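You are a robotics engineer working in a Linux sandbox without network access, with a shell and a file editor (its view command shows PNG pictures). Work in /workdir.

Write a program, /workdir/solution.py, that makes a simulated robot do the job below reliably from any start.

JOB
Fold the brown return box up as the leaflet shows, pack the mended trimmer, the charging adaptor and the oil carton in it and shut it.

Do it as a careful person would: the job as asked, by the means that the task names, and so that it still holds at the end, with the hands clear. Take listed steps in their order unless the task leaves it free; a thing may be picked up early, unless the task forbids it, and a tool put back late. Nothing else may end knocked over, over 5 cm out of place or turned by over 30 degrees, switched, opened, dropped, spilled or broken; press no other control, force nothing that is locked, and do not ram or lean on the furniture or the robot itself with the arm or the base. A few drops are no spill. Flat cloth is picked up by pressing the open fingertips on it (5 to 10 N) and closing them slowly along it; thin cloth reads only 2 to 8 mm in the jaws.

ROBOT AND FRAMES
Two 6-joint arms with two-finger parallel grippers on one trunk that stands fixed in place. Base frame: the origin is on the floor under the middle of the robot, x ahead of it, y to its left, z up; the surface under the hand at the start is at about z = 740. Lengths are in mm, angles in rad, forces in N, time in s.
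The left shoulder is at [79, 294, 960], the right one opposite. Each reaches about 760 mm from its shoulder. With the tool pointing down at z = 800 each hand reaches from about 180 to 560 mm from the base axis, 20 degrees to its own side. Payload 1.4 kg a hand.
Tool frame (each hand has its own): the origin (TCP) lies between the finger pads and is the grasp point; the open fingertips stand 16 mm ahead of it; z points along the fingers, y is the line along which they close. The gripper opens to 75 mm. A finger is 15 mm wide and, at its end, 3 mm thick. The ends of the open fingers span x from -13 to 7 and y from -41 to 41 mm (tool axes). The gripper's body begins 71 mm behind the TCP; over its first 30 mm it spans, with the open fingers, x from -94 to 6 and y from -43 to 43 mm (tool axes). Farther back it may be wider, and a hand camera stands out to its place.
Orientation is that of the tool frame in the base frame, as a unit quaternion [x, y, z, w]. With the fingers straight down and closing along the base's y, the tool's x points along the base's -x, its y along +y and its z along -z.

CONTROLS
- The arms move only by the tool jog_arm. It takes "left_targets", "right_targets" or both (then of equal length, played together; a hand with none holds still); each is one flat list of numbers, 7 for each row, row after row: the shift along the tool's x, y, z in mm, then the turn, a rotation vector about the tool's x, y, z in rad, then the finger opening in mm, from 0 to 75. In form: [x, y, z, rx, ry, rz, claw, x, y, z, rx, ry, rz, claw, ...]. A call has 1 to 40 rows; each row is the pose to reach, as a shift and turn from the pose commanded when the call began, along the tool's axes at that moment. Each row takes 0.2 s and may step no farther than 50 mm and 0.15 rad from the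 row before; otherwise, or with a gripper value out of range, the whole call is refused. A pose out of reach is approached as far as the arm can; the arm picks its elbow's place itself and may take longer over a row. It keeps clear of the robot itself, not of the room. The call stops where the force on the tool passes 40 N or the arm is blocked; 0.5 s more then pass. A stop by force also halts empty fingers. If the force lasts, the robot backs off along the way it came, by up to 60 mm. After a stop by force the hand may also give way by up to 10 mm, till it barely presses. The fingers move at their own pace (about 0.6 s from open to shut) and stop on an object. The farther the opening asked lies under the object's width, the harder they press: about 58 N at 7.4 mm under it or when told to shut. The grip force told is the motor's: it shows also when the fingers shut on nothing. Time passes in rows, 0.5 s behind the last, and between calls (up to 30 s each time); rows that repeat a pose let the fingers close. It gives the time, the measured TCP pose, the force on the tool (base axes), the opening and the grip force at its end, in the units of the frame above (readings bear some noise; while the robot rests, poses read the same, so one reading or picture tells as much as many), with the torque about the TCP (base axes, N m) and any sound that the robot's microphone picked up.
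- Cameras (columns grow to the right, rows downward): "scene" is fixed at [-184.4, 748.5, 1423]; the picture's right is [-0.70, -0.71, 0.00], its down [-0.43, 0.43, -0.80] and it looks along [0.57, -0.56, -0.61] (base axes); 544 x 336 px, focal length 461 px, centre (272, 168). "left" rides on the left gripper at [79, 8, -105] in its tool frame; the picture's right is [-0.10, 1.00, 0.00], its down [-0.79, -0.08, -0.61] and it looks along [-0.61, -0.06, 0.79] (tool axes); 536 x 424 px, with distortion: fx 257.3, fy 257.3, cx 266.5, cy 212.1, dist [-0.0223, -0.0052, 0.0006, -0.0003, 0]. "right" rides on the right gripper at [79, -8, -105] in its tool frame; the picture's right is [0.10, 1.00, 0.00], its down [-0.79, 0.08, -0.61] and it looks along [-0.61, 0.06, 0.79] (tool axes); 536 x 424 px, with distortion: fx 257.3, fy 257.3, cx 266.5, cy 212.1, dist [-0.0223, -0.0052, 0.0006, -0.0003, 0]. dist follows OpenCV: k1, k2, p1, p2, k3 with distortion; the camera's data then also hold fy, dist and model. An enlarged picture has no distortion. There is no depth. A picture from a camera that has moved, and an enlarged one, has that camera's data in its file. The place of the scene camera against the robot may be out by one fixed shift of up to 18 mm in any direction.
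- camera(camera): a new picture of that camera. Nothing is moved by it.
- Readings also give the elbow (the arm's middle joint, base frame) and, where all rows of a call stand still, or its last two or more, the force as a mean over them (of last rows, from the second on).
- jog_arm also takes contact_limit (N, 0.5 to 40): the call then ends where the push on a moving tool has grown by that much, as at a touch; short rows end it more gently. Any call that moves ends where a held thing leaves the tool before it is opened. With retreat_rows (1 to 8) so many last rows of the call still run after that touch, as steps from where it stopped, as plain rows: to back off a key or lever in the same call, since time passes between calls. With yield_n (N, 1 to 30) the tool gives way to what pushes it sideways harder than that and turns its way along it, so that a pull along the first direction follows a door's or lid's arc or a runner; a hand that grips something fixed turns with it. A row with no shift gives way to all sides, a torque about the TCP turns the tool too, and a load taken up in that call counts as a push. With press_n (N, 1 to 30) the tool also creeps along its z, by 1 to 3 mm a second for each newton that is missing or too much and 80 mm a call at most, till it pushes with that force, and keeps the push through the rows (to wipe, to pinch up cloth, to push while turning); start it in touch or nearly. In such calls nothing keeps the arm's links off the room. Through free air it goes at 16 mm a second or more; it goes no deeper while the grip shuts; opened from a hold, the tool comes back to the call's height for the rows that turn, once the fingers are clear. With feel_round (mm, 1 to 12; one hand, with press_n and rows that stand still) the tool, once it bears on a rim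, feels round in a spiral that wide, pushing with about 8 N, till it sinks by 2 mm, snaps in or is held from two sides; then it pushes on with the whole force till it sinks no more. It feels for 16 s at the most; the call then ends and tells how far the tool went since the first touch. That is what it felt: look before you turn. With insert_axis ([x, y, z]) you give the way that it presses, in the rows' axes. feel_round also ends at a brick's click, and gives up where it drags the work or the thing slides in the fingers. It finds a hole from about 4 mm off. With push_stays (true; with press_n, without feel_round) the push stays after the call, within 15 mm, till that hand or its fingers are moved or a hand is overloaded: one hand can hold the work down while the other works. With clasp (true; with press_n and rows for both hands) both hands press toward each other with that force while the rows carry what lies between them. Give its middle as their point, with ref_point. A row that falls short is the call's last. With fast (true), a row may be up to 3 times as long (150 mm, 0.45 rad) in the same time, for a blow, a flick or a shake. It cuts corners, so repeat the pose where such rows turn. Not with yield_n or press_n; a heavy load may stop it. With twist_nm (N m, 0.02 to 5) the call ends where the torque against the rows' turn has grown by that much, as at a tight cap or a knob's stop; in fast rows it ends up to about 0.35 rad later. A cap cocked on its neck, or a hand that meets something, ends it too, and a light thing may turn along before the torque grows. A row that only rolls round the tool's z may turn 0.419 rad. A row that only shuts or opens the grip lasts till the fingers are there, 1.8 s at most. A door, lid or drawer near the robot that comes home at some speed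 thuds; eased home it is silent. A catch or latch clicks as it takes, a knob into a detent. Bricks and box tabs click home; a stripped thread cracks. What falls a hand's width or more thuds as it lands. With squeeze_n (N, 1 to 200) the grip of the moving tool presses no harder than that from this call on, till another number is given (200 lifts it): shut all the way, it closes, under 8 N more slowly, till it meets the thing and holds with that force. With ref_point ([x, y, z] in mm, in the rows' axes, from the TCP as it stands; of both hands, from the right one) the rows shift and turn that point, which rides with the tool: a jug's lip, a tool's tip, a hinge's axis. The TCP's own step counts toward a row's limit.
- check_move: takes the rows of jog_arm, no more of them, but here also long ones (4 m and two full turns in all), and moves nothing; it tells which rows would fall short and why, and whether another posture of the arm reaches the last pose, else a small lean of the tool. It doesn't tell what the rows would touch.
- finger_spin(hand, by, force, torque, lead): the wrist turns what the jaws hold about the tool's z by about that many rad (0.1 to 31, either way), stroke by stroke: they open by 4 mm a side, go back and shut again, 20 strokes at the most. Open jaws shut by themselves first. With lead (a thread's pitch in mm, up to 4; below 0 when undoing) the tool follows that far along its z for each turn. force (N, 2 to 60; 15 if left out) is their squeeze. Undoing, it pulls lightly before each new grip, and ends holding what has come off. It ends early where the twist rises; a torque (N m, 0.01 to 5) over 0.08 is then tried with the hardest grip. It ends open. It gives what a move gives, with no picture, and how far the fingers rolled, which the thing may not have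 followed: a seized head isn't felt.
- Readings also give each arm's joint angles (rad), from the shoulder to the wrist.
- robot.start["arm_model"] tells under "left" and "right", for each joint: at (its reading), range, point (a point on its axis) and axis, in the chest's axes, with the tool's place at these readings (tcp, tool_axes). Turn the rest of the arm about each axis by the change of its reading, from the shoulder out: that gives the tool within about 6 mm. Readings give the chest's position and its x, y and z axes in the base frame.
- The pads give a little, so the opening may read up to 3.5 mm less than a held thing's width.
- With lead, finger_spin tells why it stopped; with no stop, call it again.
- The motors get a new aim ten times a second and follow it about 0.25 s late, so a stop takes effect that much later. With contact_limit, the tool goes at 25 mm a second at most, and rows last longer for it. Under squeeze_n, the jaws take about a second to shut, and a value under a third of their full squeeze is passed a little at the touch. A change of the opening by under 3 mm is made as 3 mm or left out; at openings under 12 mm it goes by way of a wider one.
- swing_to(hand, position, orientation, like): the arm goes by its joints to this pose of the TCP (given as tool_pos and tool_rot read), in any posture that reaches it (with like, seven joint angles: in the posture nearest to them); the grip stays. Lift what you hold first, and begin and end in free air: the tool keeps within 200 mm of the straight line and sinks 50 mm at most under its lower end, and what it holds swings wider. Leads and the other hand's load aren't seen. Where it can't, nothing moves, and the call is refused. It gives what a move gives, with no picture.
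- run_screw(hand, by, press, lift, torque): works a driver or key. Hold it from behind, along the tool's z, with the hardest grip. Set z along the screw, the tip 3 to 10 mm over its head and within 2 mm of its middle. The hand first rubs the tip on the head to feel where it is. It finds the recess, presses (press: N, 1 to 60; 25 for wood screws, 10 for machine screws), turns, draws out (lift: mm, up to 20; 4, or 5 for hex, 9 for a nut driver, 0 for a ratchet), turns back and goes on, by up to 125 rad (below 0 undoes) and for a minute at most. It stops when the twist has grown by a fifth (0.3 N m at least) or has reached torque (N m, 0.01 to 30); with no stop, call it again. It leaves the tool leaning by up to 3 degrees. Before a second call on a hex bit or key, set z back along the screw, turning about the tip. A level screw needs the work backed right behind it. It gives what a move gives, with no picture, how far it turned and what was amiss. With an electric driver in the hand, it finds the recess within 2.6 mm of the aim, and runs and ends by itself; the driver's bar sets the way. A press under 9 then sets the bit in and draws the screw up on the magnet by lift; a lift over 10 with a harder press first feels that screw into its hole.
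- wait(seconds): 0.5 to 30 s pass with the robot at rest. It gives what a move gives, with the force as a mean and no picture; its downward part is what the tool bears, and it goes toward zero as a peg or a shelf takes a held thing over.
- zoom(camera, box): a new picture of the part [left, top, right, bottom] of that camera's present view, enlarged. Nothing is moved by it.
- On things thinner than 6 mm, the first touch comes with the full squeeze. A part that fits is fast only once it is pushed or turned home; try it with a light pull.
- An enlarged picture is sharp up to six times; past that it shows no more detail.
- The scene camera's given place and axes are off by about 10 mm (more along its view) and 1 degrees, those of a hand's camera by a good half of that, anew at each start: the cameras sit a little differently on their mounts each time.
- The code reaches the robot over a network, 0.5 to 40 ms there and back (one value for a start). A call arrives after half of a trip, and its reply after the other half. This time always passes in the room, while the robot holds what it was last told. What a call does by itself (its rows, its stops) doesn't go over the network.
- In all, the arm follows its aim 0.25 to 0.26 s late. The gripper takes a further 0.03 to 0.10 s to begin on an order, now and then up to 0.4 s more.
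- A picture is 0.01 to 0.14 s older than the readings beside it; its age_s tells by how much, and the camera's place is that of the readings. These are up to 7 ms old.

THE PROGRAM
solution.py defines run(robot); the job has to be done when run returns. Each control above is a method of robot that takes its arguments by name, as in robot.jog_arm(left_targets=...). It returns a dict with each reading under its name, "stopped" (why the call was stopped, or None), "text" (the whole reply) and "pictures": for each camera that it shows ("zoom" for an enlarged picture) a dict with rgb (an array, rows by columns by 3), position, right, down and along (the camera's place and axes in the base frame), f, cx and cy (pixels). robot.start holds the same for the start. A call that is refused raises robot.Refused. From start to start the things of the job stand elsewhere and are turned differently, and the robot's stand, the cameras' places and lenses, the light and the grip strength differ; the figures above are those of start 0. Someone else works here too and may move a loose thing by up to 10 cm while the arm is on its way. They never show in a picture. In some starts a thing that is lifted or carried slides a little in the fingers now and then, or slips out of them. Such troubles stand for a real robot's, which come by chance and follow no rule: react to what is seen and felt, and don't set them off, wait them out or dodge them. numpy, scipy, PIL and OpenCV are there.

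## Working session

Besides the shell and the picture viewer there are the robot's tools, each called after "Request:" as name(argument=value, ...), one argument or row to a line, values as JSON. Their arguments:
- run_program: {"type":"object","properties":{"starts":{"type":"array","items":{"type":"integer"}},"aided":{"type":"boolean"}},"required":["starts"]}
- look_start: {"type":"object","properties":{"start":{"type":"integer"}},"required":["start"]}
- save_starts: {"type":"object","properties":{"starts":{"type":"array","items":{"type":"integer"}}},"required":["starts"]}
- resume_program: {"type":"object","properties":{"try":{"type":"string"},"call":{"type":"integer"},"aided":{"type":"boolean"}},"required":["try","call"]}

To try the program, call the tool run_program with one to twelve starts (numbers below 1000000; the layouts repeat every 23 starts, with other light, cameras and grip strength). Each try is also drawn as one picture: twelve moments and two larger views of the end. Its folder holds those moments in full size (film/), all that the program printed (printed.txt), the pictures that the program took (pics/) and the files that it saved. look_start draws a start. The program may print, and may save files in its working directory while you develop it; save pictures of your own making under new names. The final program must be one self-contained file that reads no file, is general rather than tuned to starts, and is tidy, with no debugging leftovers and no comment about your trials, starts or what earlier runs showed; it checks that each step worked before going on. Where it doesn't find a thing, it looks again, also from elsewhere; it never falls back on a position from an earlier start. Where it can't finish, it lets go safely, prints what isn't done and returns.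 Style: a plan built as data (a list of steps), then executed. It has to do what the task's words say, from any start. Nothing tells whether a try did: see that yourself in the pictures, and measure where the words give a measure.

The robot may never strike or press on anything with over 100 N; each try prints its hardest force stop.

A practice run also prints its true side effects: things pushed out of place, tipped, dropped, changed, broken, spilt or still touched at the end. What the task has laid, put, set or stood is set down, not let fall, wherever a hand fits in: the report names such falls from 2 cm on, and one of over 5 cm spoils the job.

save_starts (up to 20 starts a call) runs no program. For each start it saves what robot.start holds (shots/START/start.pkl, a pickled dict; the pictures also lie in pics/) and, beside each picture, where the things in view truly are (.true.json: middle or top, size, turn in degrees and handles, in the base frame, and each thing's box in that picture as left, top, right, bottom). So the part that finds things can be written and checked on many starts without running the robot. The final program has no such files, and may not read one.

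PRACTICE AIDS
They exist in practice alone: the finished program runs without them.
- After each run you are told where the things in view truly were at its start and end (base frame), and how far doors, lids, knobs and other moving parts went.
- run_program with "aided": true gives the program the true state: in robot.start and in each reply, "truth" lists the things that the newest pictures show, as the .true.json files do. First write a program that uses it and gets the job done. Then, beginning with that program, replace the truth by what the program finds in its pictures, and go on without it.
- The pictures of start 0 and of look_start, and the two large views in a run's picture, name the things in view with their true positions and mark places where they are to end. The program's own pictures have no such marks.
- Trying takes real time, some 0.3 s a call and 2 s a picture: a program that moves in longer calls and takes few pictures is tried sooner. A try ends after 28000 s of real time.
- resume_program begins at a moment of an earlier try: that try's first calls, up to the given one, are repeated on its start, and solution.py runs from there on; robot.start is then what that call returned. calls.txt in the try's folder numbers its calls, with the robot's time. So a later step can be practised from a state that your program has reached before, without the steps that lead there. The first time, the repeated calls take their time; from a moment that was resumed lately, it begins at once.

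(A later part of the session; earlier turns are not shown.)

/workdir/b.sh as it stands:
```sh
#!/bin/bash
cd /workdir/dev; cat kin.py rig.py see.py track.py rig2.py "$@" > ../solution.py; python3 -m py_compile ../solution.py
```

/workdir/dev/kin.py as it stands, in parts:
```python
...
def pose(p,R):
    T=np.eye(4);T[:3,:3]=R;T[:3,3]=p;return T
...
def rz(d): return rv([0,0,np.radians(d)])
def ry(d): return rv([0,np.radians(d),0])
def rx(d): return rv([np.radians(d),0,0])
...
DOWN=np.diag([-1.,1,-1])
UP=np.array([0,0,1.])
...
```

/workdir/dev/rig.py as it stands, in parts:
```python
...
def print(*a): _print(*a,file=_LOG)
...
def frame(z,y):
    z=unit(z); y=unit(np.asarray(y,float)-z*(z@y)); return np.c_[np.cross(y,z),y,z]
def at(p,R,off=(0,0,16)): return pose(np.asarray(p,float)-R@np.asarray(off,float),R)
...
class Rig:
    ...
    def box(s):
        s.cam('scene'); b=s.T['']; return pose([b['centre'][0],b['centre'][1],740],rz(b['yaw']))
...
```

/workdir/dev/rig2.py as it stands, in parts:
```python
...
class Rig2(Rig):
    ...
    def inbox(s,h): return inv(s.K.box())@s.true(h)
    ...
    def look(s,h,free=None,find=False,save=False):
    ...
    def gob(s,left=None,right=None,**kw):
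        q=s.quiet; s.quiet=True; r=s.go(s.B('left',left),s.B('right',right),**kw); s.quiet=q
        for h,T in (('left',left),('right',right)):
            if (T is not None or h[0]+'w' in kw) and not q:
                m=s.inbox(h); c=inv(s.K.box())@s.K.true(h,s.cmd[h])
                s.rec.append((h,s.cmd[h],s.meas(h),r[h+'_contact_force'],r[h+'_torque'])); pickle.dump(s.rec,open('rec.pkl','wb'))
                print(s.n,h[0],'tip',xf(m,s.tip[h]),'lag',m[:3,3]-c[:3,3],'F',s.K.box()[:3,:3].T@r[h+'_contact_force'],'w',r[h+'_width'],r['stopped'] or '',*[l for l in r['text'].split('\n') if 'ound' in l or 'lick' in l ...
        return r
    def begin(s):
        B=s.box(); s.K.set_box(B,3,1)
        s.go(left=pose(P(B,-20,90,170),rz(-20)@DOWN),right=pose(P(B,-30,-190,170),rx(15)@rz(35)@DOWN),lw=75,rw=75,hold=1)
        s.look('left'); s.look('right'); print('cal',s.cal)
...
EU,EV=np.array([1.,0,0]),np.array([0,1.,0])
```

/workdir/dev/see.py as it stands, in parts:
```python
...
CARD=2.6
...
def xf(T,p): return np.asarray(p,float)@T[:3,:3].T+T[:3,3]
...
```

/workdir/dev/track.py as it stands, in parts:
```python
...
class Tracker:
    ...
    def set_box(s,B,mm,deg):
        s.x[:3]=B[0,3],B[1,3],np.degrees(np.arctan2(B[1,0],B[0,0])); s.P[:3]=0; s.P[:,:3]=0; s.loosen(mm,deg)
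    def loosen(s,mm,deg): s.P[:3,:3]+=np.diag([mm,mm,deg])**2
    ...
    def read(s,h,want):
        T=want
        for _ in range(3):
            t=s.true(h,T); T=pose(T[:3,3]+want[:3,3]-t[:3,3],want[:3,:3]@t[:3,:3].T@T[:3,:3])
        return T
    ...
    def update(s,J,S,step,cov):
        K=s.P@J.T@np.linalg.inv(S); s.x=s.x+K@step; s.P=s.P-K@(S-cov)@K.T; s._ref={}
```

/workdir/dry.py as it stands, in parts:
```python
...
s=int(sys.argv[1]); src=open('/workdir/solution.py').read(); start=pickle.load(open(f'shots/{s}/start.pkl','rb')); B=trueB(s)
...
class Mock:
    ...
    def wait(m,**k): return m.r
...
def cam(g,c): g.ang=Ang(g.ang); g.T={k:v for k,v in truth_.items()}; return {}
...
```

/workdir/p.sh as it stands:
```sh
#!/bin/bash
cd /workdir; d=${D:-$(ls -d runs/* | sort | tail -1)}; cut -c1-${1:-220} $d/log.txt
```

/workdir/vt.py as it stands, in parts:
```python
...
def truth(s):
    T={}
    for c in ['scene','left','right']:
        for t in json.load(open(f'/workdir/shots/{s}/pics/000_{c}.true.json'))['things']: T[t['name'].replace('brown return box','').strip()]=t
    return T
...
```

View /workdir/runs/023_start3/film.png

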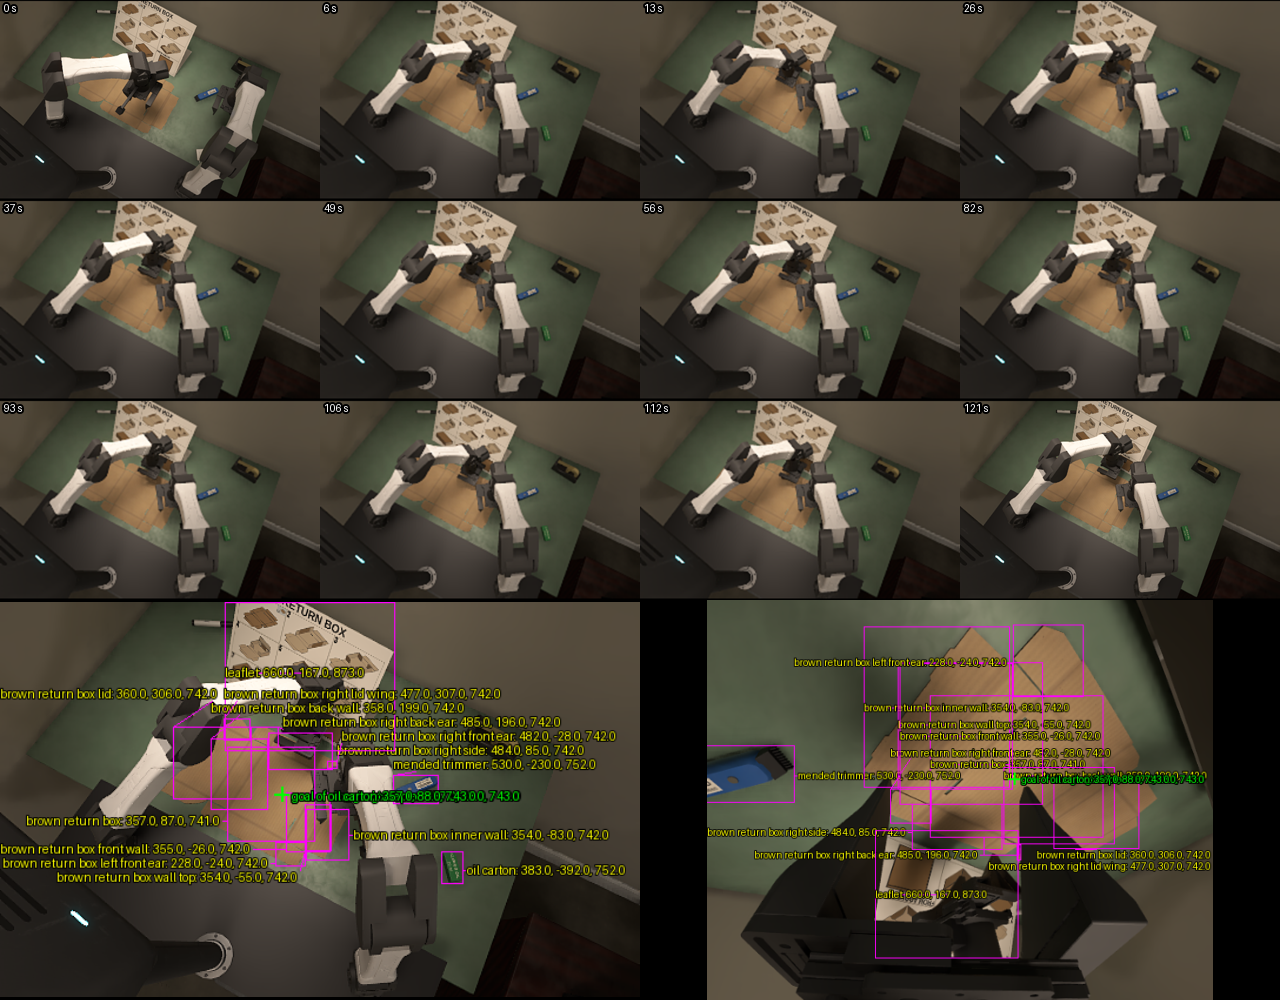

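```bash
cd /workdir; cat > dev/prim.py <<'EOF'
CREASE={'far':((101.5,0),EU,51.5),'near':((-101.5,0),-EU,51.5),'inner':((0,-137.7),-EV,55.5),'flap':((0,301),EV,42.3),'far wing':((97.5,235),EU,42.5),'near wing':((-97.5,235),-EU,42.5)}
class Grip:
    """tool poses about a crease whose parent lies on the table"""
    def __init__(s,g,h,name,along=0,sgn=1,tilt=0):
        c,s.o,s.L=CREASE[name]; s.g,s.h,s.name,s.sgn,s.tilt=g,h,name,sgn,tilt
        s.c=np.array([*c,0.])+np.abs(np.cross(UP,s.o))*along
        s.x=1.5 if abs(tilt)<3 else (7 if tilt>0 else -4)
    def R(s,phi):
        a=np.radians(phi); return frame(-UP*np.cos(a)+s.o*np.sin(a),s.sgn*s.o)@ry(-s.tilt)
    def inner(s,w): return (s.x,-s.sgn*w/2,16)
    def T(s,r,z,phi,w): return at(s.c+s.o*r+UP*z,s.R(phi),s.inner(w))
    def go(s,T,w=None,**kw): return s.g.gob(**{s.h:T,s.h[0]+'w':w},**kw)
    def w(s): return s.g.r[s.h+'_width']
    def show(s,cam=True):
        g=s.g
        if cam: g.cam(s.h)
        m=g.inbox(s.h); w=s.w(); f=lambda p:np.array([(p-s.c)@s.o,p[2]])
        z=m[:3,1]*s.sgn
        print('      inner',f(xf(m,s.inner(w))),'outer',f(xf(m,s.inner(-w))),'phi %.1f'%np.degrees(np.arctan2(z[2],z@s.o)),'F',g.K.box()[:3,:3].T@g.r[s.h+'_contact_force'],'grip',g.r[s.h+'_finger_force'],'w',w,g.r['stopped'] or '')
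    def press(s,r,phi,w,F): return (s.T(r,CARD+.4,phi,w),[0,0,-F],s.inner(w))
    def land(s,r,phi,w,F):
        g=s.g
        s.go(s.T(r,70,phi,w),w,hold=1); g.K.loosen(3,.7); g.look(s.h)
        s.go(s.T(r,12,phi,w),hold=1); g.look(s.h)
        s.go([s.T(r,CARD+.4,phi,w),s.press(r,phi,w,F)],step=8,hold=1); s.show(False)
    def leave(s,r,phi):
        w=s.w(); s.go(s.T(r,CARD+1,phi,w),step=15); s.go(s.T(r-8,5,phi,75),75,hold=2); s.go([s.T(r-8,8,0,75),s.T(r-8,70,0,75)]); print('FREE'); s.g.cam(s.h)
EOF
cat > dev/e12.py <<'EOF'
def run(robot):
    g=Rig2(robot); g.begin(); g.quiet=True
    k=Grip(g,'left','far',30)
    for a,N,F,st in ((4,9,13,.06),(4,6,10,.1),(4,12,15,.14),(8,9,13,.14)):
        k.land(-a,-2.5,k.L+a+6,F); w=k.L+a-1
        k.go(k.press(-a,-2.5,w,F),30,hold=6,squeeze_n=N); k.show(); w=k.w()
        k.go([k.press(-a,p,w,F) for p in np.linspace(0,25,6)],step=45,astep=st); k.show()
        if g.ang['far']>15: k.go([k.press(-a,p,w,F*.8) for p in np.linspace(30,45,4)],step=45,astep=st); k.show(); k.leave(-a,45)
        else: k.leave(-a,25)
        if g.ang['far']>8: break
    else: return
    for _ in range(2):
        th=np.radians(g.ang['far']); a=4; F=10
        if th>np.radians(52): break
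        w=k.L*np.cos(th)+a+1
        k.land(-a,-2,w+8,F)
        k.go(k.press(-a,-2,w,F),0,hold=6,squeeze_n=9); k.show(); w=k.w()
        k.go([k.press(-a,p,w,F*.8) for p in np.linspace(0,45,10)],step=45,astep=.1); k.show(); k.leave(-a,45)
    for phi,dwell in ((0,0),(0,20),(10,0),(15,0),(20,0),(25,0)):
        th=np.radians(g.ang['far']); w=max(k.L*np.cos(th),0)+20
        k.land(-10,0,w,5)
        k.go(k.press(-1.3,0,2.6,5),0,hold=8,squeeze_n=25); k.show()
        if phi: k.go([k.press(-1.3,p,2.6,5) for p in np.linspace(0,phi,4)],hold=1); k.show()
        if dwell: robot.wait(seconds=dwell)
        k.go(k.press(-1.3,phi-20,2.6,3),hold=1); k.show()
        k.go(k.T(-15,6,0,45),45,hold=3); k.go(k.T(-15,70,0,45)); print('FREE'); g.cam('left')
EOF
sed -i 's/rig2.py "\$@"/rig2.py prim.py "$@"/' b.sh; ./b.sh e12.py; cat dry.py; timeout 100 python3 dry.py 3 | tail -5
```

```text
import sys,os,pickle,numpy as np
from vt import trueB,truth
s=int(sys.argv[1]); src=open('/workdir/solution.py').read(); start=pickle.load(open(f'shots/{s}/start.pkl','rb')); B=trueB(s)
os.makedirs('tmp/dry',exist_ok=True); os.chdir('tmp/dry'); N={}; exec(src,N); globals().update({k:v for k,v in N.items() if k not in('print','B','s')})
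class Mock:
    def __init__(m): m.start=start; m.r=dict(start,stopped=None,text=''); m.n=0
    def T(m,h): return pose(m.r[h+'_tool_pos'],Rot.from_quat(m.r[h+'_tool_rot']).as_matrix())
    def jog_arm(m,**k):
        m.n+=1; T0={h:m.T(h) for h in HANDS}; T=dict(T0); w={h:m.r[h+'_width'] for h in HANDS}; rows={h:np.reshape(k[h+'_targets'],(-1,7)) for h in HANDS if h+'_targets' in k}; worst=[99,99,99]
        for i in range(len(list(rows.values())[0])):
            for h in rows: r=rows[h][i]; T[h]=T0[h]@pose(r[:3],rv(r[3:6])); w[h]=r[6]
            worst=np.minimum(worst,[gap(T['left'],w['left'],T['right'],w['right']),min(bodygap(h,T[h],w[h]) for h in rows),min(margin(h,T[h]) for h in rows)])
        if worst[0]<18 or worst[1]<12 or worst[2]<5:
            f=sys._getframe()
            while f.f_back and f.f_back.f_code.co_name!='run': f=f.f_back
            print('line',src.split('\n')[f.f_back.f_lineno-1].strip()[:70],'| gap,body,margin',worst.round())
        m.r=dict(m.r)
        for h in HANDS: m.r[h+'_tool_pos']=T[h][:3,3]; m.r[h+'_tool_rot']=Rot.from_matrix(T[h][:3,:3]).as_quat(); m.r[h+'_width']=w[h]
        return m.r
    def wait(m,**k): return m.r
    def zoom(m,**k): return {}
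class Ang(dict):
    def __missing__(d,k): return 30.
def cam(g,c): g.ang=Ang(g.ang); g.T={k:v for k,v in truth_.items()}; return {}
truth_=truth(s)
Rig2.cam=cam; Rig2.look=lambda g,h,*a,**k: cam(g,h) or True; Rig2.box=lambda g:B
N['NOCHECK']=True; N['run'](Mock()); print('dry ok')
line k.go(k.press(-1.3,phi-20,2.6,3),hold=1); k.show() | gap,body,margin [94. 99. -7.]
line k.go(k.press(-1.3,phi-20,2.6,3),hold=1); k.show() | gap,body,margin [94. 99. -7.]
dry ok
```

```bash
cd /workdir; sed -i 's/phi-20,2.6/max(phi-20,-7),2.6/' dev/e12.py; ./b.sh e12.py; timeout 100 python3 dry.py 3 | tail -5
```

```text
dry ok
```

Request:
run_program(
  starts=[3],
  aided=true,
)

```text
start 3: the program ran to its end; ended at 140 s after 126 calls; force stops 0; side effects: none; picture: runs/024_start3/film.png
truly, at the start (base frame, mm): brown return box middle [354.0, 88.0, 741.0], turned -1.0 degrees; mended trimmer middle [530.0, -230.0, 752.0], turned 141.0 degrees; brown return box inside top [354.0, 90.0, 743.0], turned -1.0 degrees; charging adaptor middle [224.0, -325.0, 752.0], turned -150.0 degrees; oil carton middle [383.0, -392.0, 752.0], turned -143.0 degrees; brown return box left front ear middle [224.0, -21.0, 741.0], turned to -0.0 degrees (shut 90.0, open 0.0); brown return box left side middle [227.0, 91.0, 741.0], turned to 0.0 degrees (shut 90.0, open 0.0); brown return box front wall middle [351.0, -24.0, 741.0], turned to -0.0 degrees (shut 90.0, open 0.0); brown return box wall top middle [351.0, -53.0, 741.0], turned to -0.0 degrees (shut 90.0, open 0.0); brown return box inner wall middle [350.0, -81.0, 741.0], turned to -0.0 degrees (shut 90.0, open 0.0); brown return box left back ear middle [230.0, 203.0, 741.0], turned to 0.0 degrees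 (shut 90.0, open 0.0); brown return box back wall middle [357.0, 200.0, 741.0], turned to -0.0 degrees (shut 90.0, open 0.0); brown return box right front ear middle [478.0, -28.0, 741.0], turned to -0.0 degrees (shut 90.0, open 0.0); brown return box right side middle [481.0, 85.0, 741.0], turned to 0.0 degrees (shut 90.0, open 0.0); brown return box right back ear middle [484.0, 196.0, 741.0], turned to 0.0 degrees (shut 90.0, open 0.0); brown return box left lid wing middle [243.0, 314.0, 741.0], turned to 0.0 degrees (shut 90.0, open 0.0)
truly, at the end (base frame, mm): brown return box middle [347.0, 97.0, 741.0], turned -5.0 degrees; mended trimmer middle [530.0, -230.0, 752.0], turned 141.0 degrees; brown return box inside top [347.0, 98.0, 743.0], turned -5.0 degrees; oil carton middle [383.0, -392.0, 752.0], turned -143.0 degrees; brown return box right side middle [460.0, 86.0, 764.0], turned to 61.1 degrees (shut 90.0, open 0.0); brown return box right back ear middle [471.0, 197.0, 764.0], turned to 0.1 degrees (shut 90.0, open 0.0); brown return box right front ear middle [450.0, -26.0, 764.0], turned to -0.0 degrees (shut 90.0, open 0.0); brown return box back wall middle [357.0, 208.0, 742.0], turned to 0.0 degrees (shut 90.0, open 0.0); brown return box inner wall middle [331.0, -72.0, 742.0], turned to 0.0 degrees (shut 90.0, open 0.0); brown return box wall top middle [334.0, -44.0, 742.0], turned to -0.0 degrees (shut 90.0, open 0.0); brown return box front wall middle [337.0, -15.0, 742.0], turned to 0.1 degrees (shut 90.0, open 0.0); leaflet middle [660.0, 167.0, 873.0], turned -96.0 degrees; brown return box right lid wing middle [484.0, 308.0, 742.0], turned to 0.0 degrees (shut 90.0, open 0.0); brown return box left front ear middle [210.0, -4.0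, 742.0], turned to 0.2 degrees (shut 90.0, open 0.0); brown return box lid middle [367.0, 315.0, 742.0], turned to -0.0 degrees (shut 90.0, open 0.0); brown return box left side middle [220.0, 108.0, 742.0], turned to 0.6 degrees (shut 90.0, open 0.0)
truly, parts that move: brown return box left front ear turns from 90 (shut) to 0 (open) degrees: -0 at the start, -0 to 0.3 on the way, 0.2 at the end; brown return box left side turns from 90 (shut) to 0 (open) degrees: 0 at the start, 0 to 0.6 on the way, 0.6 at the end; brown return box front wall turns from 90 (shut) to 0 (open) degrees: -0 at the start, -0 to 0.3 on the way, 0.1 at the end; brown return box wall top turns from 90 (shut) to 0 (open) degrees: -0 at the start, -0 to -0 on the way, -0 at the end; brown return box inner wall turns from 90 (shut) to 0 (open) degrees: -0 at the start, -0 to -0 on the way, 0 at the end; brown return box left back ear turns from 90 (shut) to 0 (open) degrees: 0 at the start, 0 to 0 on the way, 0 at the end; brown return box back wall turns from 90 (shut) to 0 (open) degrees: -0 at the start, -0 to 0.1 on the way, 0 at the end; brown return box right front ear turns from 90 (shut) to 0 (open) degrees: -0 at the start, -0 to -0 on the way, -0 at the end
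```

```bash
cd /workdir; ./p.sh 150 | tail -n +9 | grep -v look
```

```text
6 t4.9   box ([354.0, 88.0, 741.0], -1.0, 0) 
8 t6.3   box ([354.0, 88.0, 741.0], -1.0, 0) 
      inner [-2.7  2. ] outer [59.2 -0.4] phi -2.3 F [ 0.9 -0.5 12.6] grip 0.1 w 61.9 
11 t10.5   box ([355.0, 88.0, 741.0], -1.0, 0) far=0.8
      inner [-0.9  1.9] outer [49.9 -0.2] phi -2.3 F [-0.6  0.5 13.8] grip 5.8 w 50.9 
13 t14.0   box ([354.0, 88.0, 741.0], -2.0, 0) far=28.2
      inner [0.9 3.9] outer [42.5 23.6] phi 25.4 F [ 3.8 -1.7 13.5] grip 17.1 w 46.0 
15 t16.2   box ([354.0, 88.0, 741.0], -2.0, 0) far=47.4
      inner [-1.1  4.9] outer [31.6 37.3] phi 44.7 F [ 2.4 -0.4  9.7] grip 9.7 w 46.0 
FREE
19 t21.4   box ([352.0, 88.0, 741.0], -2.0, 0) far=20.0
21 t22.4   box ([352.0, 88.0, 741.0], -2.0, 0) far=20.0
23 t23.7   box ([352.0, 88.0, 741.0], -2.0, 0) far=20.0
      inner [-4.4  1.9] outer [58.7 -0.3] phi -2.0 F [-3.2  1.9  8.6] grip 0.0 w 63.1 
26 t27.7   box ([352.0, 88.0, 741.0], -2.0, 0) far=20.2
      inner [-2.5  2.2] outer [47.2  0.5] phi -1.9 F [ 1.1 -0.6  8.9] grip 5.6 w 49.8 
28 t30.8   box ([351.0, 88.0, 741.0], -2.0, 0) far=70.0
      inner [-1.2  8. ] outer [27.6 36.8] phi 45.0 F [-2.   0.  10.8] grip 7.9 w 40.7 
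FREE
32 t36.1   box ([352.0, 88.0, 741.0], -2.0, 0) far=38.2
34 t37.1   box ([352.0, 88.0, 741.0], -2.0, 0) far=38.2
36 t38.4   box ([352.0, 88.0, 741.0], -2.0, 0) far=38.2
      inner [-5.7  0.4] outer [48.2 -1.7] phi -2.3 F [1.1 0.  9.2] grip 0.0 w 54.0 
39 t44.3   box ([354.0, 88.0, 741.0], -2.0, 0) far=75.2
      inner [0.4 0.7] outer [ 9.5 -0.1] phi -4.6 F [-2.   0.7 11.5] grip 4.4 w 9.1 
41 t47.1   box ([347.0, 90.0, 741.0], -4.0, 0) far=115.4
      inner [-9.5  1.8] outer [ 0.4 10.7] phi 42.0 F [ 4.2 -4.6 12.2] grip 21.0 w 13.3 
FREE
45 t51.8   box ([346.0, 90.0, 741.0], -4.0, 0) far=61.1
47 t54.0   box ([346.0, 90.0, 741.0], -4.0, 0) far=61.1
49 t55.3   box ([346.0, 90.0, 741.0], -4.0, 0) far=61.1
      inner [-9.8  1.7] outer [35.8  1.5] phi -0.3 F [-3.3  2.   4.1] grip 0.0 w 45.6 
52 t59.3   box ([349.0, 90.0, 741.0], -4.0, 0) far=89.4
      inner [-0.7  1.5] outer [1.6 1.5] phi -0.3 F [-1.3  1.4  4.3] grip 26.7 w 2.3 
54 t60.3   box ([349.0, 90.0, 742.0], -4.0, 0) far=83.1
      inner [-0.6  2.4] outer [1.7 2.1] phi -6.7 F [-1.8  0.7  2.1] grip 26.9 w 2.3 
FREE
57 t62.6   box ([346.0, 91.0, 741.0], -4.0, 0) far=61.1
59 t63.6   box ([346.0, 91.0, 741.0], -4.0, 0) far=61.1
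61 t64.9   box ([346.0, 91.0, 741.0], -4.0, 0) far=61.1
      inner [-9.2  2.5] outer [35.6  2.5] phi 0.0 F [ 3.7 -2.5  5.6] grip 0.3 w 44.8 
64 t69.0   box ([348.0, 92.0, 741.0], -4.0, 0) far=89.3
      inner [-2.7  2.9] outer [-0.4  2.9] phi -0.5 F [ 4.3 -1.5  3.8] grip 25.2 w 2.3 
66 t90.6   box ([348.0, 91.0, 741.0], -4.0, 0) far=83.0
      inner [-2.8  3. ] outer [-0.5  2.7] phi -6.9 F [-1.4  0.3  1.4] grip 25.8 w 2.3 
FREE
69 t93.1   box ([347.0, 92.0, 741.0], -4.0, 0) far=61.1
71 t94.1   box ([347.0, 92.0, 741.0], -4.0, 0) far=61.1
73 t95.4   box ([347.0, 92.0, 741.0], -4.0, 0) far=61.1
      inner [-10.    2.3] outer [35.2  2.4] phi 0.1 F [ 0.1 -0.9  5.4] grip 0.1 w 45.2 
76 t99.4   box ([349.0, 93.0, 741.0], -4.0, 0) far=89.5
      inner [-1.7  2.3] outer [0.6 2.3] phi -0.2 F [ 0.1 -0.4  6.2] grip 27.8 w 2.3 
78 t101.0   box ([349.0, 93.0, 741.0], -4.0, 0) far=98.5
      inner [-1.5  2.3] outer [0.8 2.7] phi 9.8 F [ 2.2 -2.1  4.9] grip 28.0 w 2.3 
80 t102.2   box ([349.0, 93.0, 742.0], -4.0, 0) far=82.4
      inner [-1.7  3.2] outer [0.5 2.9] phi -7.2 F [-2.2  1.   1.3] grip 27.9 w 2.3 
FREE
83 t104.6   box ([348.0, 93.0, 741.0], -4.0, 0) far=61.1
85 t105.6   box ([348.0, 93.0, 741.0], -4.0, 0) far=61.1
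87 t106.8   box ([348.0, 93.0, 741.0], -4.0, 0) far=61.1
      inner [-9.6  2.8] outer [35.2  2.7] phi -0.1 F [-0.1  0.1  4.7] grip 0.5 w 44.8 
90 t111.4   box ([350.0, 94.0, 741.0], -4.0, 0) far=89.3
      inner [-1.8  2.7] outer [0.5 2.7] phi -0.3 F [ 0.4 -0.3  5.1] grip 26.0 w 2.3 
92 t113.0   box ([349.0, 94.0, 741.0], -4.0, 0) far=102.7
      inner [-2.   2.7] outer [0.6 3.4] phi 14.7 F [-0.2 -0.6  7.8] grip 27.0 w 2.7 
94 t114.4   box ([349.0, 94.0, 742.0], -4.0, 0) far=84.5
      inner [-1.4  3.5] outer [0.9 3.3] phi -5.2 F [-4.1  2.6  1.6] grip 25.6 w 2.3 
FREE
97 t116.7   box ([347.0, 95.0, 741.0], -4.0, 0) far=61.1
99 t117.7   box ([347.0, 95.0, 741.0], -4.0, 0) far=61.1
101 t119.0   box ([347.0, 95.0, 741.0], -4.0, 0) far=61.1
      inner [-11.4   2.6] outer [33.1  2.7] phi 0.0 F [-1.3  1.2  4.7] grip 0.3 w 44.5 
104 t123.0   box ([350.0, 95.0, 741.0], -4.0, 0) far=89.3
      inner [-2.   2.5] outer [0.3 2.5] phi -0.4 F [-4.8  3.1  5.7] grip 49.5 w 2.3 
106 t124.6   box ([350.0, 96.0, 741.0], -5.0, 0) far=106.5
      inner [-2.   3.2] outer [0.6 4.1] phi 19.2 F [ 4.3 -3.6  5.3] grip 26.8 w 2.7 
108 t126.0   box ([349.0, 96.0, 741.0], -5.0, 0) far=89.8
      inner [-1.6  3.7] outer [0.7 3.7] phi 0.3 F [-1.2  1.6  3.4] grip 26.6 w 2.3 
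FREE
111 t128.3   box ([348.0, 96.0, 741.0], -5.0, 0) far=61.1
113 t129.3   box ([348.0, 96.0, 741.0], -5.0, 0) far=61.1
115 t130.6   box ([348.0, 96.0, 741.0], -5.0, 0) far=61.1
      inner [-9.7  2.7] outer [35.1  2.7] phi -0.0 F [-1.2  0.1  5.1] grip 0.1 w 44.8 
118 t134.6   box ([350.0, 96.0, 741.0], -5.0, 0) far=89.3
      inner [-1.6  2.7] outer [0.7 2.7] phi -0.3 F [-3.4  1.8  4.6] grip 36.4 w 2.3 
120 t136.2   box ([349.0, 97.0, 741.0], -5.0, 0) far=110.7
      inner [-3.4  2.8] outer [-0.9  3.9] phi 24.0 F [1.4 0.8 8.1] grip 27.1 w 2.7 
122 t137.6   box ([348.0, 97.0, 741.0], -5.0, 0) far=94.3
      inner [-3.1  3.7] outer [-0.8  3.9] phi 4.9 F [-1.6  1.4  2. ] grip 25.7 w 2.3 
FREE
125 t139.9   box ([347.0, 97.0, 741.0], -5.0, 0) far=61.1
```

```bash
cd /workdir; tail -5 runs/024_start3/calls.txt | cut -c1-150; cat >> dev/rig2.py <<'EOF'
def mark(g,name):
    g.robot.wait(seconds=.5); g.n+=1
    d={k:getattr(g,k) for k in ('cmd','w','M','cast','cal','ang','n')}; d['K']=g.K.__dict__
    pickle.dump(d,open(f'state_{name}.pkl','wb')); print('MARK',name,g.n)
def start(robot,limit=900):
    g=Rig2(robot,limit); g.quiet=True
    if 'STATE' in globals():
        d=pickle.loads(STATE); g.K.__dict__.update(d.pop('K')); g.__dict__.update(d)
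    else: g.begin()
    return g
EOF
cat > r.sh <<'EOF'
#!/bin/bash
# r.sh RUN MARK X.py : build with the saved state
cd /workdir; d=$(ls -d runs/$1* | head -1); f=$(find $d -name state_$2.pkl | head -1)
python3 -c "print('STATE='+repr(open('$f','rb').read()))" > dev/_state.py
./b.sh _state.py $3; echo $d; grep "MARK $2 " $d/log.txt
EOF
chmod +x r.sh
cat > dev/e13.py <<'EOF'
def run(robot):
    g=Rig2(robot); g.quiet=True; g.cam('left'); b=g.tb; g.K.set_box(pose([b['centre'][0],b['centre'][1],740],rz(b['yaw'])),2,1)
    g.gob(left=at([110,50,130],DOWN),lw=75,hold=2); g.look('left'); g.look('right')
    Rr=rx(25)@rz(35)@DOWN; hp=[-30,-112,3]
    g.gob(right=at([-30,-112,40],Rr),rw=0,hold=2); g.look('right')
    g.gob(right=[at(hp,Rr),(at(hp,Rr),[0,0,-12])],step=10,hold=1)
    mark(g,'held')
    Rl=rx(-15)@frame(-UP,EU)
    def arc(th,r=40,off=4.5):
        a=np.radians(th); p=np.array([101.5+r*np.cos(a)+off*np.sin(a),40,1.3+r*np.sin(a)-off*np.cos(a)])
        if th<90: p[0]=101.5+51.5*np.cos(a)+6
        return p
    g.quiet=False
    g.gob(left=at([150,40,90],Rl),lw=0,hold=2); g.gob(left=at([150,40,32],Rl))
    for top in (130,150,170):
        g.gob(left=[at(arc(t),Rl) for t in np.linspace(60,top,10)],hold=2); g.cam('left')
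        g.gob(left=[at(arc(t),Rl) for t in np.linspace(top,60,10)]+[at([150,40,32],Rl)],hold=2); g.cam('left')
    g.gob(left=at([150,40,90],Rl)); g.cam('left')
EOF
./b.sh e13.py; sed -i 's/^def cam(g,c): /def cam(g,c): g.tb=truth_["brown return box"] if "brown return box" in truth_ else None; /' dry.py; python3 - <<'EOF'
import sys; sys.path.insert(0,'/workdir')
from vt import truth
t=truth(3); print(list(t)[:5], list(t.values())[0])
EOF
timeout 100 python3 dry.py 3 | tail
```

```text
122 137.6 s jog_arm
123 137.6 s camera
124 138.9 s jog_arm
125 139.9 s jog_arm
126 139.9 s camera
['', 'mended trimmer', 'inside', 'charging adaptor', 'oil carton'] {'name': 'brown return box', 'centre': [354.0, 88.0, 741.0], 'size': [203.0, 173.0, 3.0], 'yaw': -1.0, 'tilt': 0, 'foot_top_z': [740.0, 743.0], 'box': [479, 91, 549, 196]}Traceback (most recent call last):
  File "/workdir/dry.py", line 27, in <module>
    N['NOCHECK']=True; N['run'](Mock()); print('dry ok')
                                ~~~~^^
  File "/workdir/dry.py", line 6, in __init__
    def __init__(m): m.start=start; m.r=dict(start,stopped=None,text=''); m.n=0
                                        ~~~~^^^^^^^^^^^^^^^^^^^^^^^^^^^^
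TypeError: 'function' object is not iterable
```

```bash
cd /workdir; sed -i "s/if k not in('print','B','s')/if k not in('print','B','s','start')/; s/g.tb=truth_\[\"brown return box\"\] if \"brown return box\" in truth_ else None/g.tb=truth_['']/" dry.py; timeout 100 python3 dry.py 3 | tail
```

```text
dry ok
```

Request:
resume_program(
  try="024_start3",
  call=125,
  aided=true,
)

```text
start 3: the program ran to its end; ended at 173 s after 24 calls; force stops 0; side effects: return box front is still touched; picture: runs/025_start3/film.png
truly, at the start (base frame, mm): brown return box middle [354.0, 88.0, 741.0], turned -1.0 degrees; mended trimmer middle [530.0, -230.0, 752.0], turned 141.0 degrees; brown return box inside top [354.0, 90.0, 743.0], turned -1.0 degrees; charging adaptor middle [224.0, -325.0, 752.0], turned -150.0 degrees; oil carton middle [383.0, -392.0, 752.0], turned -143.0 degrees; brown return box left front ear middle [224.0, -21.0, 741.0], turned to -0.0 degrees (shut 90.0, open 0.0); brown return box left side middle [227.0, 91.0, 741.0], turned to 0.0 degrees (shut 90.0, open 0.0); brown return box front wall middle [351.0, -24.0, 741.0], turned to -0.0 degrees (shut 90.0, open 0.0); brown return box wall top middle [351.0, -53.0, 741.0], turned to -0.0 degrees (shut 90.0, open 0.0); brown return box inner wall middle [350.0, -81.0, 741.0], turned to -0.0 degrees (shut 90.0, open 0.0); brown return box left back ear middle [230.0, 203.0, 741.0], turned to 0.0 degrees (shut 90.0, open 0.0); brown return box back wall middle [357.0, 200.0, 741.0], turned to -0.0 degrees (shut 90.0, open 0.0); brown return box right front ear middle [478.0, -28.0, 741.0], turned to -0.0 degrees (shut 90.0, open 0.0); brown return box right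 side middle [481.0, 85.0, 741.0], turned to 0.0 degrees (shut 90.0, open 0.0); brown return box right back ear middle [484.0, 196.0, 741.0], turned to 0.0 degrees (shut 90.0, open 0.0); brown return box left lid wing middle [243.0, 314.0, 741.0], turned to 0.0 degrees (shut 90.0, open 0.0)
truly, at the end (base frame, mm): brown return box middle [342.0, 99.0, 742.0], turned -3.0 degrees; mended trimmer middle [530.0, -230.0, 752.0], turned 141.0 degrees; brown return box inside top [342.0, 100.0, 743.0], turned -3.0 degrees; charging adaptor middle [224.0, -325.0, 752.0], turned -150.0 degrees; oil carton middle [383.0, -392.0, 752.0], turned -143.0 degrees; brown return box front wall middle [335.0, -14.0, 741.0], turned to 0.1 degrees (shut 90.0, open 0.0); brown return box wall top middle [334.0, -42.0, 741.0], turned to 0.2 degrees (shut 90.0, open 0.0); brown return box inner wall middle [332.0, -71.0, 742.0], turned to 0.0 degrees (shut 90.0, open 0.0); brown return box right side middle [456.0, 92.0, 764.0], turned to 61.1 degrees (shut 90.0, open 0.0); brown return box left front ear middle [209.0, -6.0, 742.0], turned to 1.3 degrees (shut 90.0, open 0.0); brown return box right back ear middle [462.0, 203.0, 764.0], turned to 0.1 degrees (shut 90.0, open 0.0); brown return box right front ear middle [449.0, -21.0, 764.0], turned to -0.0 degrees (shut 90.0, open 0.0); brown return box left side middle [215.0, 106.0, 742.0], turned to 0.6 degrees (shut 90.0, open 0.0); leaflet middle [660.0, 167.0, 873.0], turned -96.0 degrees; brown return box back wall middle [349.0, 211.0, 742.0], turned to -0.3 degrees (shut 90.0, open 0.0); brown return box right lid wing middle [472.0, 314.0, 742.0], turned to 0.0 degrees (shut 90.0, open 0.0)
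truly, parts that move: brown return box left front ear turns from 90 (shut) to 0 (open) degrees: -0 at the start, -0 to 1.4 on the way, 1.3 at the end; brown return box left side turns from 90 (shut) to 0 (open) degrees: 0 at the start, 0 to 0.6 on the way, 0.6 at the end; brown return box front wall turns from 90 (shut) to 0 (open) degrees: -0 at the start, -0 to 0.3 on the way, 0.1 at the end; brown return box wall top turns from 90 (shut) to 0 (open) degrees: -0 at the start, -0 to 0.2 on the way, 0.2 at the end; brown return box inner wall turns from 90 (shut) to 0 (open) degrees: -0 at the start, -0 to -0 on the way, 0 at the end; brown return box left back ear turns from 90 (shut) to 0 (open) degrees: 0 at the start, 0 to 0.3 on the way, 0.2 at the end; brown return box back wall turns from 90 (shut) to 0 (open) degrees: -0 at the start, -0.3 to 0.1 on the way, -0.3 at the end; brown return box right front ear turns from 90 (shut) to 0 (open) degrees: -0 at the start, -0 to -0 on the way, -0 at the end
```

```bash
cd /workdir; ./p.sh 150
```

```text
1 t139.9   box ([347.0, 97.0, 741.0], -5.0, 0) far=61.1
3 t143.4   box ([347.0, 97.0, 741.0], -5.0, 0) far=61.1
   look l ok 151 186 step [ 5.9 -4.4 -1.1 -0.9 -1.7 -0.1] box [347.2  96.9  -5. ] tip [108.3  50.1 128.8] z [0.01, -0.03, -1.0]
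4 t143.4   box ([347.0, 97.0, 741.0], -5.0, 0) far=61.1
   look r ok 333 364 step [-0.4  2.6  1.2  0.8 -0.7 -1.5] box [347.1  96.9  -5.1] tip [  -7.8 -197.4  151. ] z [-0.02, 0.23, -0.97]
6 t145.5   box ([347.0, 97.0, 741.0], -5.0, 0) far=61.1
   look r ok 292 316 step [-1.9 -0.8 -1.   0.  -0.2 -0.1] box [347.1  97.   -4.7] tip [ -26.5 -112.5   42. ] z [0.01, 0.42, -0.91]
MARK held 8
9 l tip [149.2  38.6  94.2] lag [-0.7 -1.3  4.2] F [-0.7  0.9  0.6] w 0.0 
10 l tip [151.6  38.   37.7] lag [ 1.6 -2.   5.7] F [ 0.5 -0.4  0.4] w 0.0 
11 l tip [96.9 40.2 44.1] lag [16.8  0.3  9.2] F [3.1 1.3 1.8] w 0.0 
12 t156.5   box ([347.0, 97.0, 741.0], -5.0, 0) far=98.2
13 l tip [150.   38.9  37.4] lag [-0.1 -1.1  5.4] F [-2.1  0.7 -0.6] w 0.0 
14 t159.7   box ([347.0, 97.0, 742.0], -5.0, 0) far=61.1
15 l tip [92.1 38.9 39.3] lag [21.8 -0.8 14. ] F [3.4 0.4 2.7] w 0.0 
16 t162.7   box ([347.0, 97.0, 741.0], -5.0, 0) far=104.0
17 l tip [150.  38.  37.] lag [-0.1 -2.   5. ] F [-1.9 -0.1  1.1] w 0.0 
18 t165.9   box ([347.0, 97.0, 742.0], -5.0, 0) far=61.1 nfe=1.3
19 l tip [93.  37.2 29.8] lag [28.6 -2.4 16.9] F [3.9 0.3 3.1] w 0.0 
20 t168.9   box ([347.0, 97.0, 741.0], -5.0, 0) far=105.6 nfe=1.3
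21 l tip [150.7  38.4  37.2] lag [ 0.6 -1.6  5.2] F [-2.4  1.1  0.3] w 0.0 
22 t172.1   box ([342.0, 99.0, 742.0], -3.0, 0) far=61.1 nfe=1.4
23 l tip [148.7  40.9  89.1] lag [-1.2  0.8 -0.9] F [ 0.2 -1.5 -2.1] w 0.0 
24 t173.1   box ([342.0, 99.0, 742.0], -3.0, 0) far=61.1 nfe=1.3
```

```bash
cd /workdir; cat > dev/e13.py <<'EOF'
def run(robot):
    g=start(robot)
    Rl=rx(-15)@frame(-UP,EU)
    def arc(th,F=0,r=38,off=4.5):
        a=np.radians(th); p=np.array([101.5+r*np.cos(a)+off*np.sin(a),40,1.3+r*np.sin(a)-off*np.cos(a)])
        if th<90: p[0]=101.5+51.5*np.cos(a)+6
        return at(p,Rl),F*np.array([-np.sin(a),0,np.cos(a)])
    g.quiet=False
    g.gob(left=at([150,40,90],Rl),lw=0,hold=2); g.gob(left=at([150,40,30],Rl))
    for top,F in ((135,6),(155,6.5),(172,7)):
        g.gob(left=[arc(t,F*min(1,.4+(t-60)/50)) for t in np.linspace(60,top,12)],hold=2); g.cam('left')
        g.gob(left=[arc(t,F*(t-60)/(top-60)) for t in np.linspace(top,60,10)]+[at([150,40,32],Rl)],hold=2); g.cam('left')
    g.gob(left=at([150,40,90],Rl)); g.cam('left')
EOF
./r.sh 025 held e13.py; head -12 runs/025_start3/calls.txt | tail -4; grep -n wait runs/025_start3/calls.txt
```

```text
runs/025_start3
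MARK held 8
9 8.6 s jog_arm
10 10.5 s jog_arm
11 10.5 s camera
12 14.0 s jog_arm
65:65 89.6 s wait
133:133 149.2 s wait
```

```bash
cd /workdir; python3 - <<'EOF'
s=open('dev/rig2.py').read()
s=s.replace("g.robot.wait(seconds=.5); g.n+=1","g.r=g.robot.wait(seconds=.5); g.n+=1").replace("print('MARK',name,g.n)","print('MARK',name,'%.1f'%g.r['time'])")
open('dev/rig2.py','w').write(s)
s=open('r.sh').read()
s=s.replace('''grep "MARK $2 " $d/log.txt''','''t=$(grep "MARK $2 " $d/log.txt | cut -d' ' -f3); awk -v t=$t '$4=="wait" && $2>t-0.75 && $2<t+0.2' $d/calls.txt''')
open('r.sh','w').write(s)
EOF
./r.sh 025 held e13.py
```

```text
runs/025_start3
```

Request:
resume_program(
  try="025_start3",
  call=133,
  aided=true,
)

```text
start 3: the program ran to its end; ended at 174 s after 16 calls; force stops 0; side effects: return box front is still touched; picture: runs/026_start3/film.png
truly, at the start (base frame, mm): brown return box middle [354.0, 88.0, 741.0], turned -1.0 degrees; mended trimmer middle [530.0, -230.0, 752.0], turned 141.0 degrees; brown return box inside top [354.0, 90.0, 743.0], turned -1.0 degrees; charging adaptor middle [224.0, -325.0, 752.0], turned -150.0 degrees; oil carton middle [383.0, -392.0, 752.0], turned -143.0 degrees; brown return box left front ear middle [224.0, -21.0, 741.0], turned to -0.0 degrees (shut 90.0, open 0.0); brown return box left side middle [227.0, 91.0, 741.0], turned to 0.0 degrees (shut 90.0, open 0.0); brown return box front wall middle [351.0, -24.0, 741.0], turned to -0.0 degrees (shut 90.0, open 0.0); brown return box wall top middle [351.0, -53.0, 741.0], turned to -0.0 degrees (shut 90.0, open 0.0); brown return box inner wall middle [350.0, -81.0, 741.0], turned to -0.0 degrees (shut 90.0, open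 0.0); brown return box left back ear middle [230.0, 203.0, 741.0], turned to 0.0 degrees (shut 90.0, open 0.0); brown return box back wall middle [357.0, 200.0, 741.0], turned to -0.0 degrees (shut 90.0, open 0.0); brown return box right front ear middle [478.0, -28.0, 741.0], turned to -0.0 degrees (shut 90.0, open 0.0); brown return box right side middle [481.0, 85.0, 741.0], turned to 0.0 degrees (shut 90.0, open 0.0); brown return box right back ear middle [484.0, 196.0, 741.0], turned to 0.0 degrees (shut 90.0, open 0.0); brown return box left lid wing middle [243.0, 314.0, 741.0], turned to 0.0 degrees (shut 90.0, open 0.0)
truly, at the end (base frame, mm): brown return box middle [328.0, 103.0, 742.0], turned 2.0 degrees; mended trimmer middle [530.0, -230.0, 752.0], turned 141.0 degrees; brown return box inside top [328.0, 105.0, 743.0], turned 2.0 degrees; charging adaptor middle [224.0, -325.0, 752.0], turned -150.0 degrees; oil carton middle [383.0, -392.0, 752.0], turned -143.0 degrees; brown return box front wall middle [332.0, -9.0, 741.0], turned to 0.1 degrees (shut 90.0, open 0.0); brown return box wall top middle [333.0, -38.0, 741.0], turned to 0.2 degrees (shut 90.0, open 0.0); brown return box inner wall middle [334.0, -66.0, 742.0], turned to 0.0 degrees (shut 90.0, open 0.0); brown return box left front ear middle [205.0, -14.0, 742.0], turned to 0.4 degrees (shut 90.0, open 0.0); brown return box right side middle [435.0, 107.0, 767.0], turned to 78.1 degrees (shut 90.0, open 0.0); brown return box right front ear middle [439.0, -6.0, 766.0], turned to -1.3 degrees (shut 90.0, open 0.0); brown return box right back ear middle [431.0, 218.0, 767.0], turned to -1.3 degrees (shut 90.0, open 0.0); brown return box left side middle [201.0, 99.0, 742.0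], turned to 0.6 degrees (shut 90.0, open 0.0); leaflet middle [660.0, 167.0, 873.0], turned -96.0 degrees; brown return box back wall middle [324.0, 215.0, 742.0], turned to -0.3 degrees (shut 90.0, open 0.0); brown return box right lid wing middle [437.0, 330.0, 742.0], turned to 0.0 degrees (shut 90.0, open 0.0)
truly, parts that move: brown return box left front ear turns from 90 (shut) to 0 (open) degrees: -0 at the start, -0 to 0.4 on the way, 0.4 at the end; brown return box left side turns from 90 (shut) to 0 (open) degrees: 0 at the start, 0 to 0.6 on the way, 0.6 at the end; brown return box front wall turns from 90 (shut) to 0 (open) degrees: -0 at the start, -0 to 0.1 on the way, 0.1 at the end; brown return box wall top turns from 90 (shut) to 0 (open) degrees: -0 at the start, -0 to 0.2 on the way, 0.2 at the end; brown return box inner wall turns from 90 (shut) to 0 (open) degrees: -0 at the start, -0 to -0 on the way, 0 at the end; brown return box left back ear turns from 90 (shut) to 0 (open) degrees: 0 at the start, 0 to 0.3 on the way, 0.2 at the end; brown return box back wall turns from 90 (shut) to 0 (open) degrees: -0 at the start, -0.3 to -0 on the way, -0.3 at the end; brown return box right front ear turns from 90 (shut) to 0 (open) degrees: -0 at the start, -2.5 to -0 on the way, -1.3 at the end
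```

```bash
cd /workdir; ./p.sh 150
```

```text
9 l tip [149.9  38.2  95.7] lag [-0.1 -1.7  5.7] F [-0.4  1.  -0.4] w 0.0 
10 l tip [151.4  37.4  36.2] lag [ 1.4 -2.5  6.2] F [ 3.  -1.3  0.3] w 0.0 
11 l tip [66.1 44.2 28.7] lag [32.8 -3.7 12.9] F [4.2 1.4 3.8] w 0.0 
12 t156.9   box ([341.0, 99.0, 741.0], -3.0, 0) far=134.9 fbe=-0.7 ffe=-0.8
13 l tip [149.5  37.6  38. ] lag [-0.5 -2.2  6. ] F [-2.2  0.4 -0.8] w 0.0 
14 t160.1   box ([341.0, 99.0, 741.0], -3.0, 0) far=71.5 fbe=-0.8 ffe=-0.9
15 l tip [56.9 44.6 26. ] lag [23.2 -3.1 22. ] F [2.7 1.2 7.9] w 0.0 
16 t163.5   box ([333.0, 101.0, 741.0], 0.0, 0) far=136.4 fbe=-2.4 ffe=-2.5
17 l tip [149.3  36.   37.6] lag [-0.7 -3.8  5.6] F [-2.3  0.6 -0.5] w 0.0 
18 t166.7   box ([333.0, 101.0, 742.0], 0.0, 0) far=76.3 fbe=-1.2 ffe=-1.2
19 l tip [62.6 42.  18. ] lag [19.8 -4.3 24. ] F [1.7 1.4 6.8] w 0.0 
20 t170.1   box ([328.0, 103.0, 741.0], 2.0, 0) far=134.6 fbe=-1.7 ffe=-1.7
21 l tip [150.4  36.4  37.1] lag [ 0.4 -3.5  5.1] F [-2.4  0.5 -0.4] w 0.0 
22 t173.3   box ([328.0, 103.0, 742.0], 2.0, 0) far=78.1 fbe=-1.3 ffe=-1.3
23 l tip [148.   39.1  89.1] lag [-1.8 -0.8 -0.9] F [-0.3  0.2 -1.9] w 0.0 
24 t174.3   box ([328.0, 103.0, 742.0], 2.0, 0) far=78.1 ffe=-1.3 fbe=-1.3
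```

```bash
cd /workdir; cat > dev/e13.py <<'EOF'
def run(robot):
    g=start(robot)
    Rr=rx(25)@frame(-UP,rz(35)@EV); hp=np.array([-30,-60,3.])
    g.gob(right=at([-30,-112,30],Rr),rw=75); g.gob(right=at(hp+[0,0,25],Rr),hold=1)
    g.gob(right=[at(hp+[0,0,12],Rr),(at(hp+[0,0,12],Rr),[0,0,-15])],step=10,hold=1)
    Rl=rx(-20)@frame(-UP,EU)
    def arc(th,F=0,r=40,off=4.5):
        a=np.radians(th); p=np.array([101.5+r*np.cos(a)+off*np.sin(a),10,1.3+r*np.sin(a)-off*np.cos(a)])
        if th<90: p[0]=101.5+51.5*np.cos(a)+6
        d=np.array([-np.sin(a),0,np.cos(a)])
        if th>110: d=d*[max(0,(150-th)/40),1,1]; d=d/(d@[-np.sin(a),0,np.cos(a)])
        return at(p,Rl),F*d
    g.quiet=False
    g.gob(left=at([150,10,90],Rl),lw=0,hold=2); g.gob(left=at([150,10,30],Rl))
    for top,F in ((145,7),(155,11),(162,16),(168,22)):
        g.gob(left=[arc(t,.09*(t-55)) for t in np.linspace(60,135,9)]+[arc(top,F)],hold=2,step=15); g.cam('left')
        g.gob(left=[arc(t,.07*(t-60)) for t in np.linspace(135,60,9)]+[at([150,10,32],Rl)],hold=2); g.K.loosen(5,2); g.look('left')
    g.gob(left=at([150,10,90],Rl)); g.cam('left')
EOF
./b.sh e13.py;  timeout 100 python3 dry.py 3 | tail -4; ./r.sh 025 held e13.py
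```

```text
line g.gob(left=[arc(t,.07*(t-60)) for t in np.linspace(135,60,9)]+[at([150 | gap,body,margin [-8. 99. 38.]
line g.gob(left=[arc(t,.09*(t-55)) for t in np.linspace(60,135,9)]+[arc(top | gap,body,margin [-9. 99. 40.]
line g.gob(left=[arc(t,.07*(t-60)) for t in np.linspace(135,60,9)]+[at([150 | gap,body,margin [-8. 99. 38.]
dry ok
runs/025_start3
```

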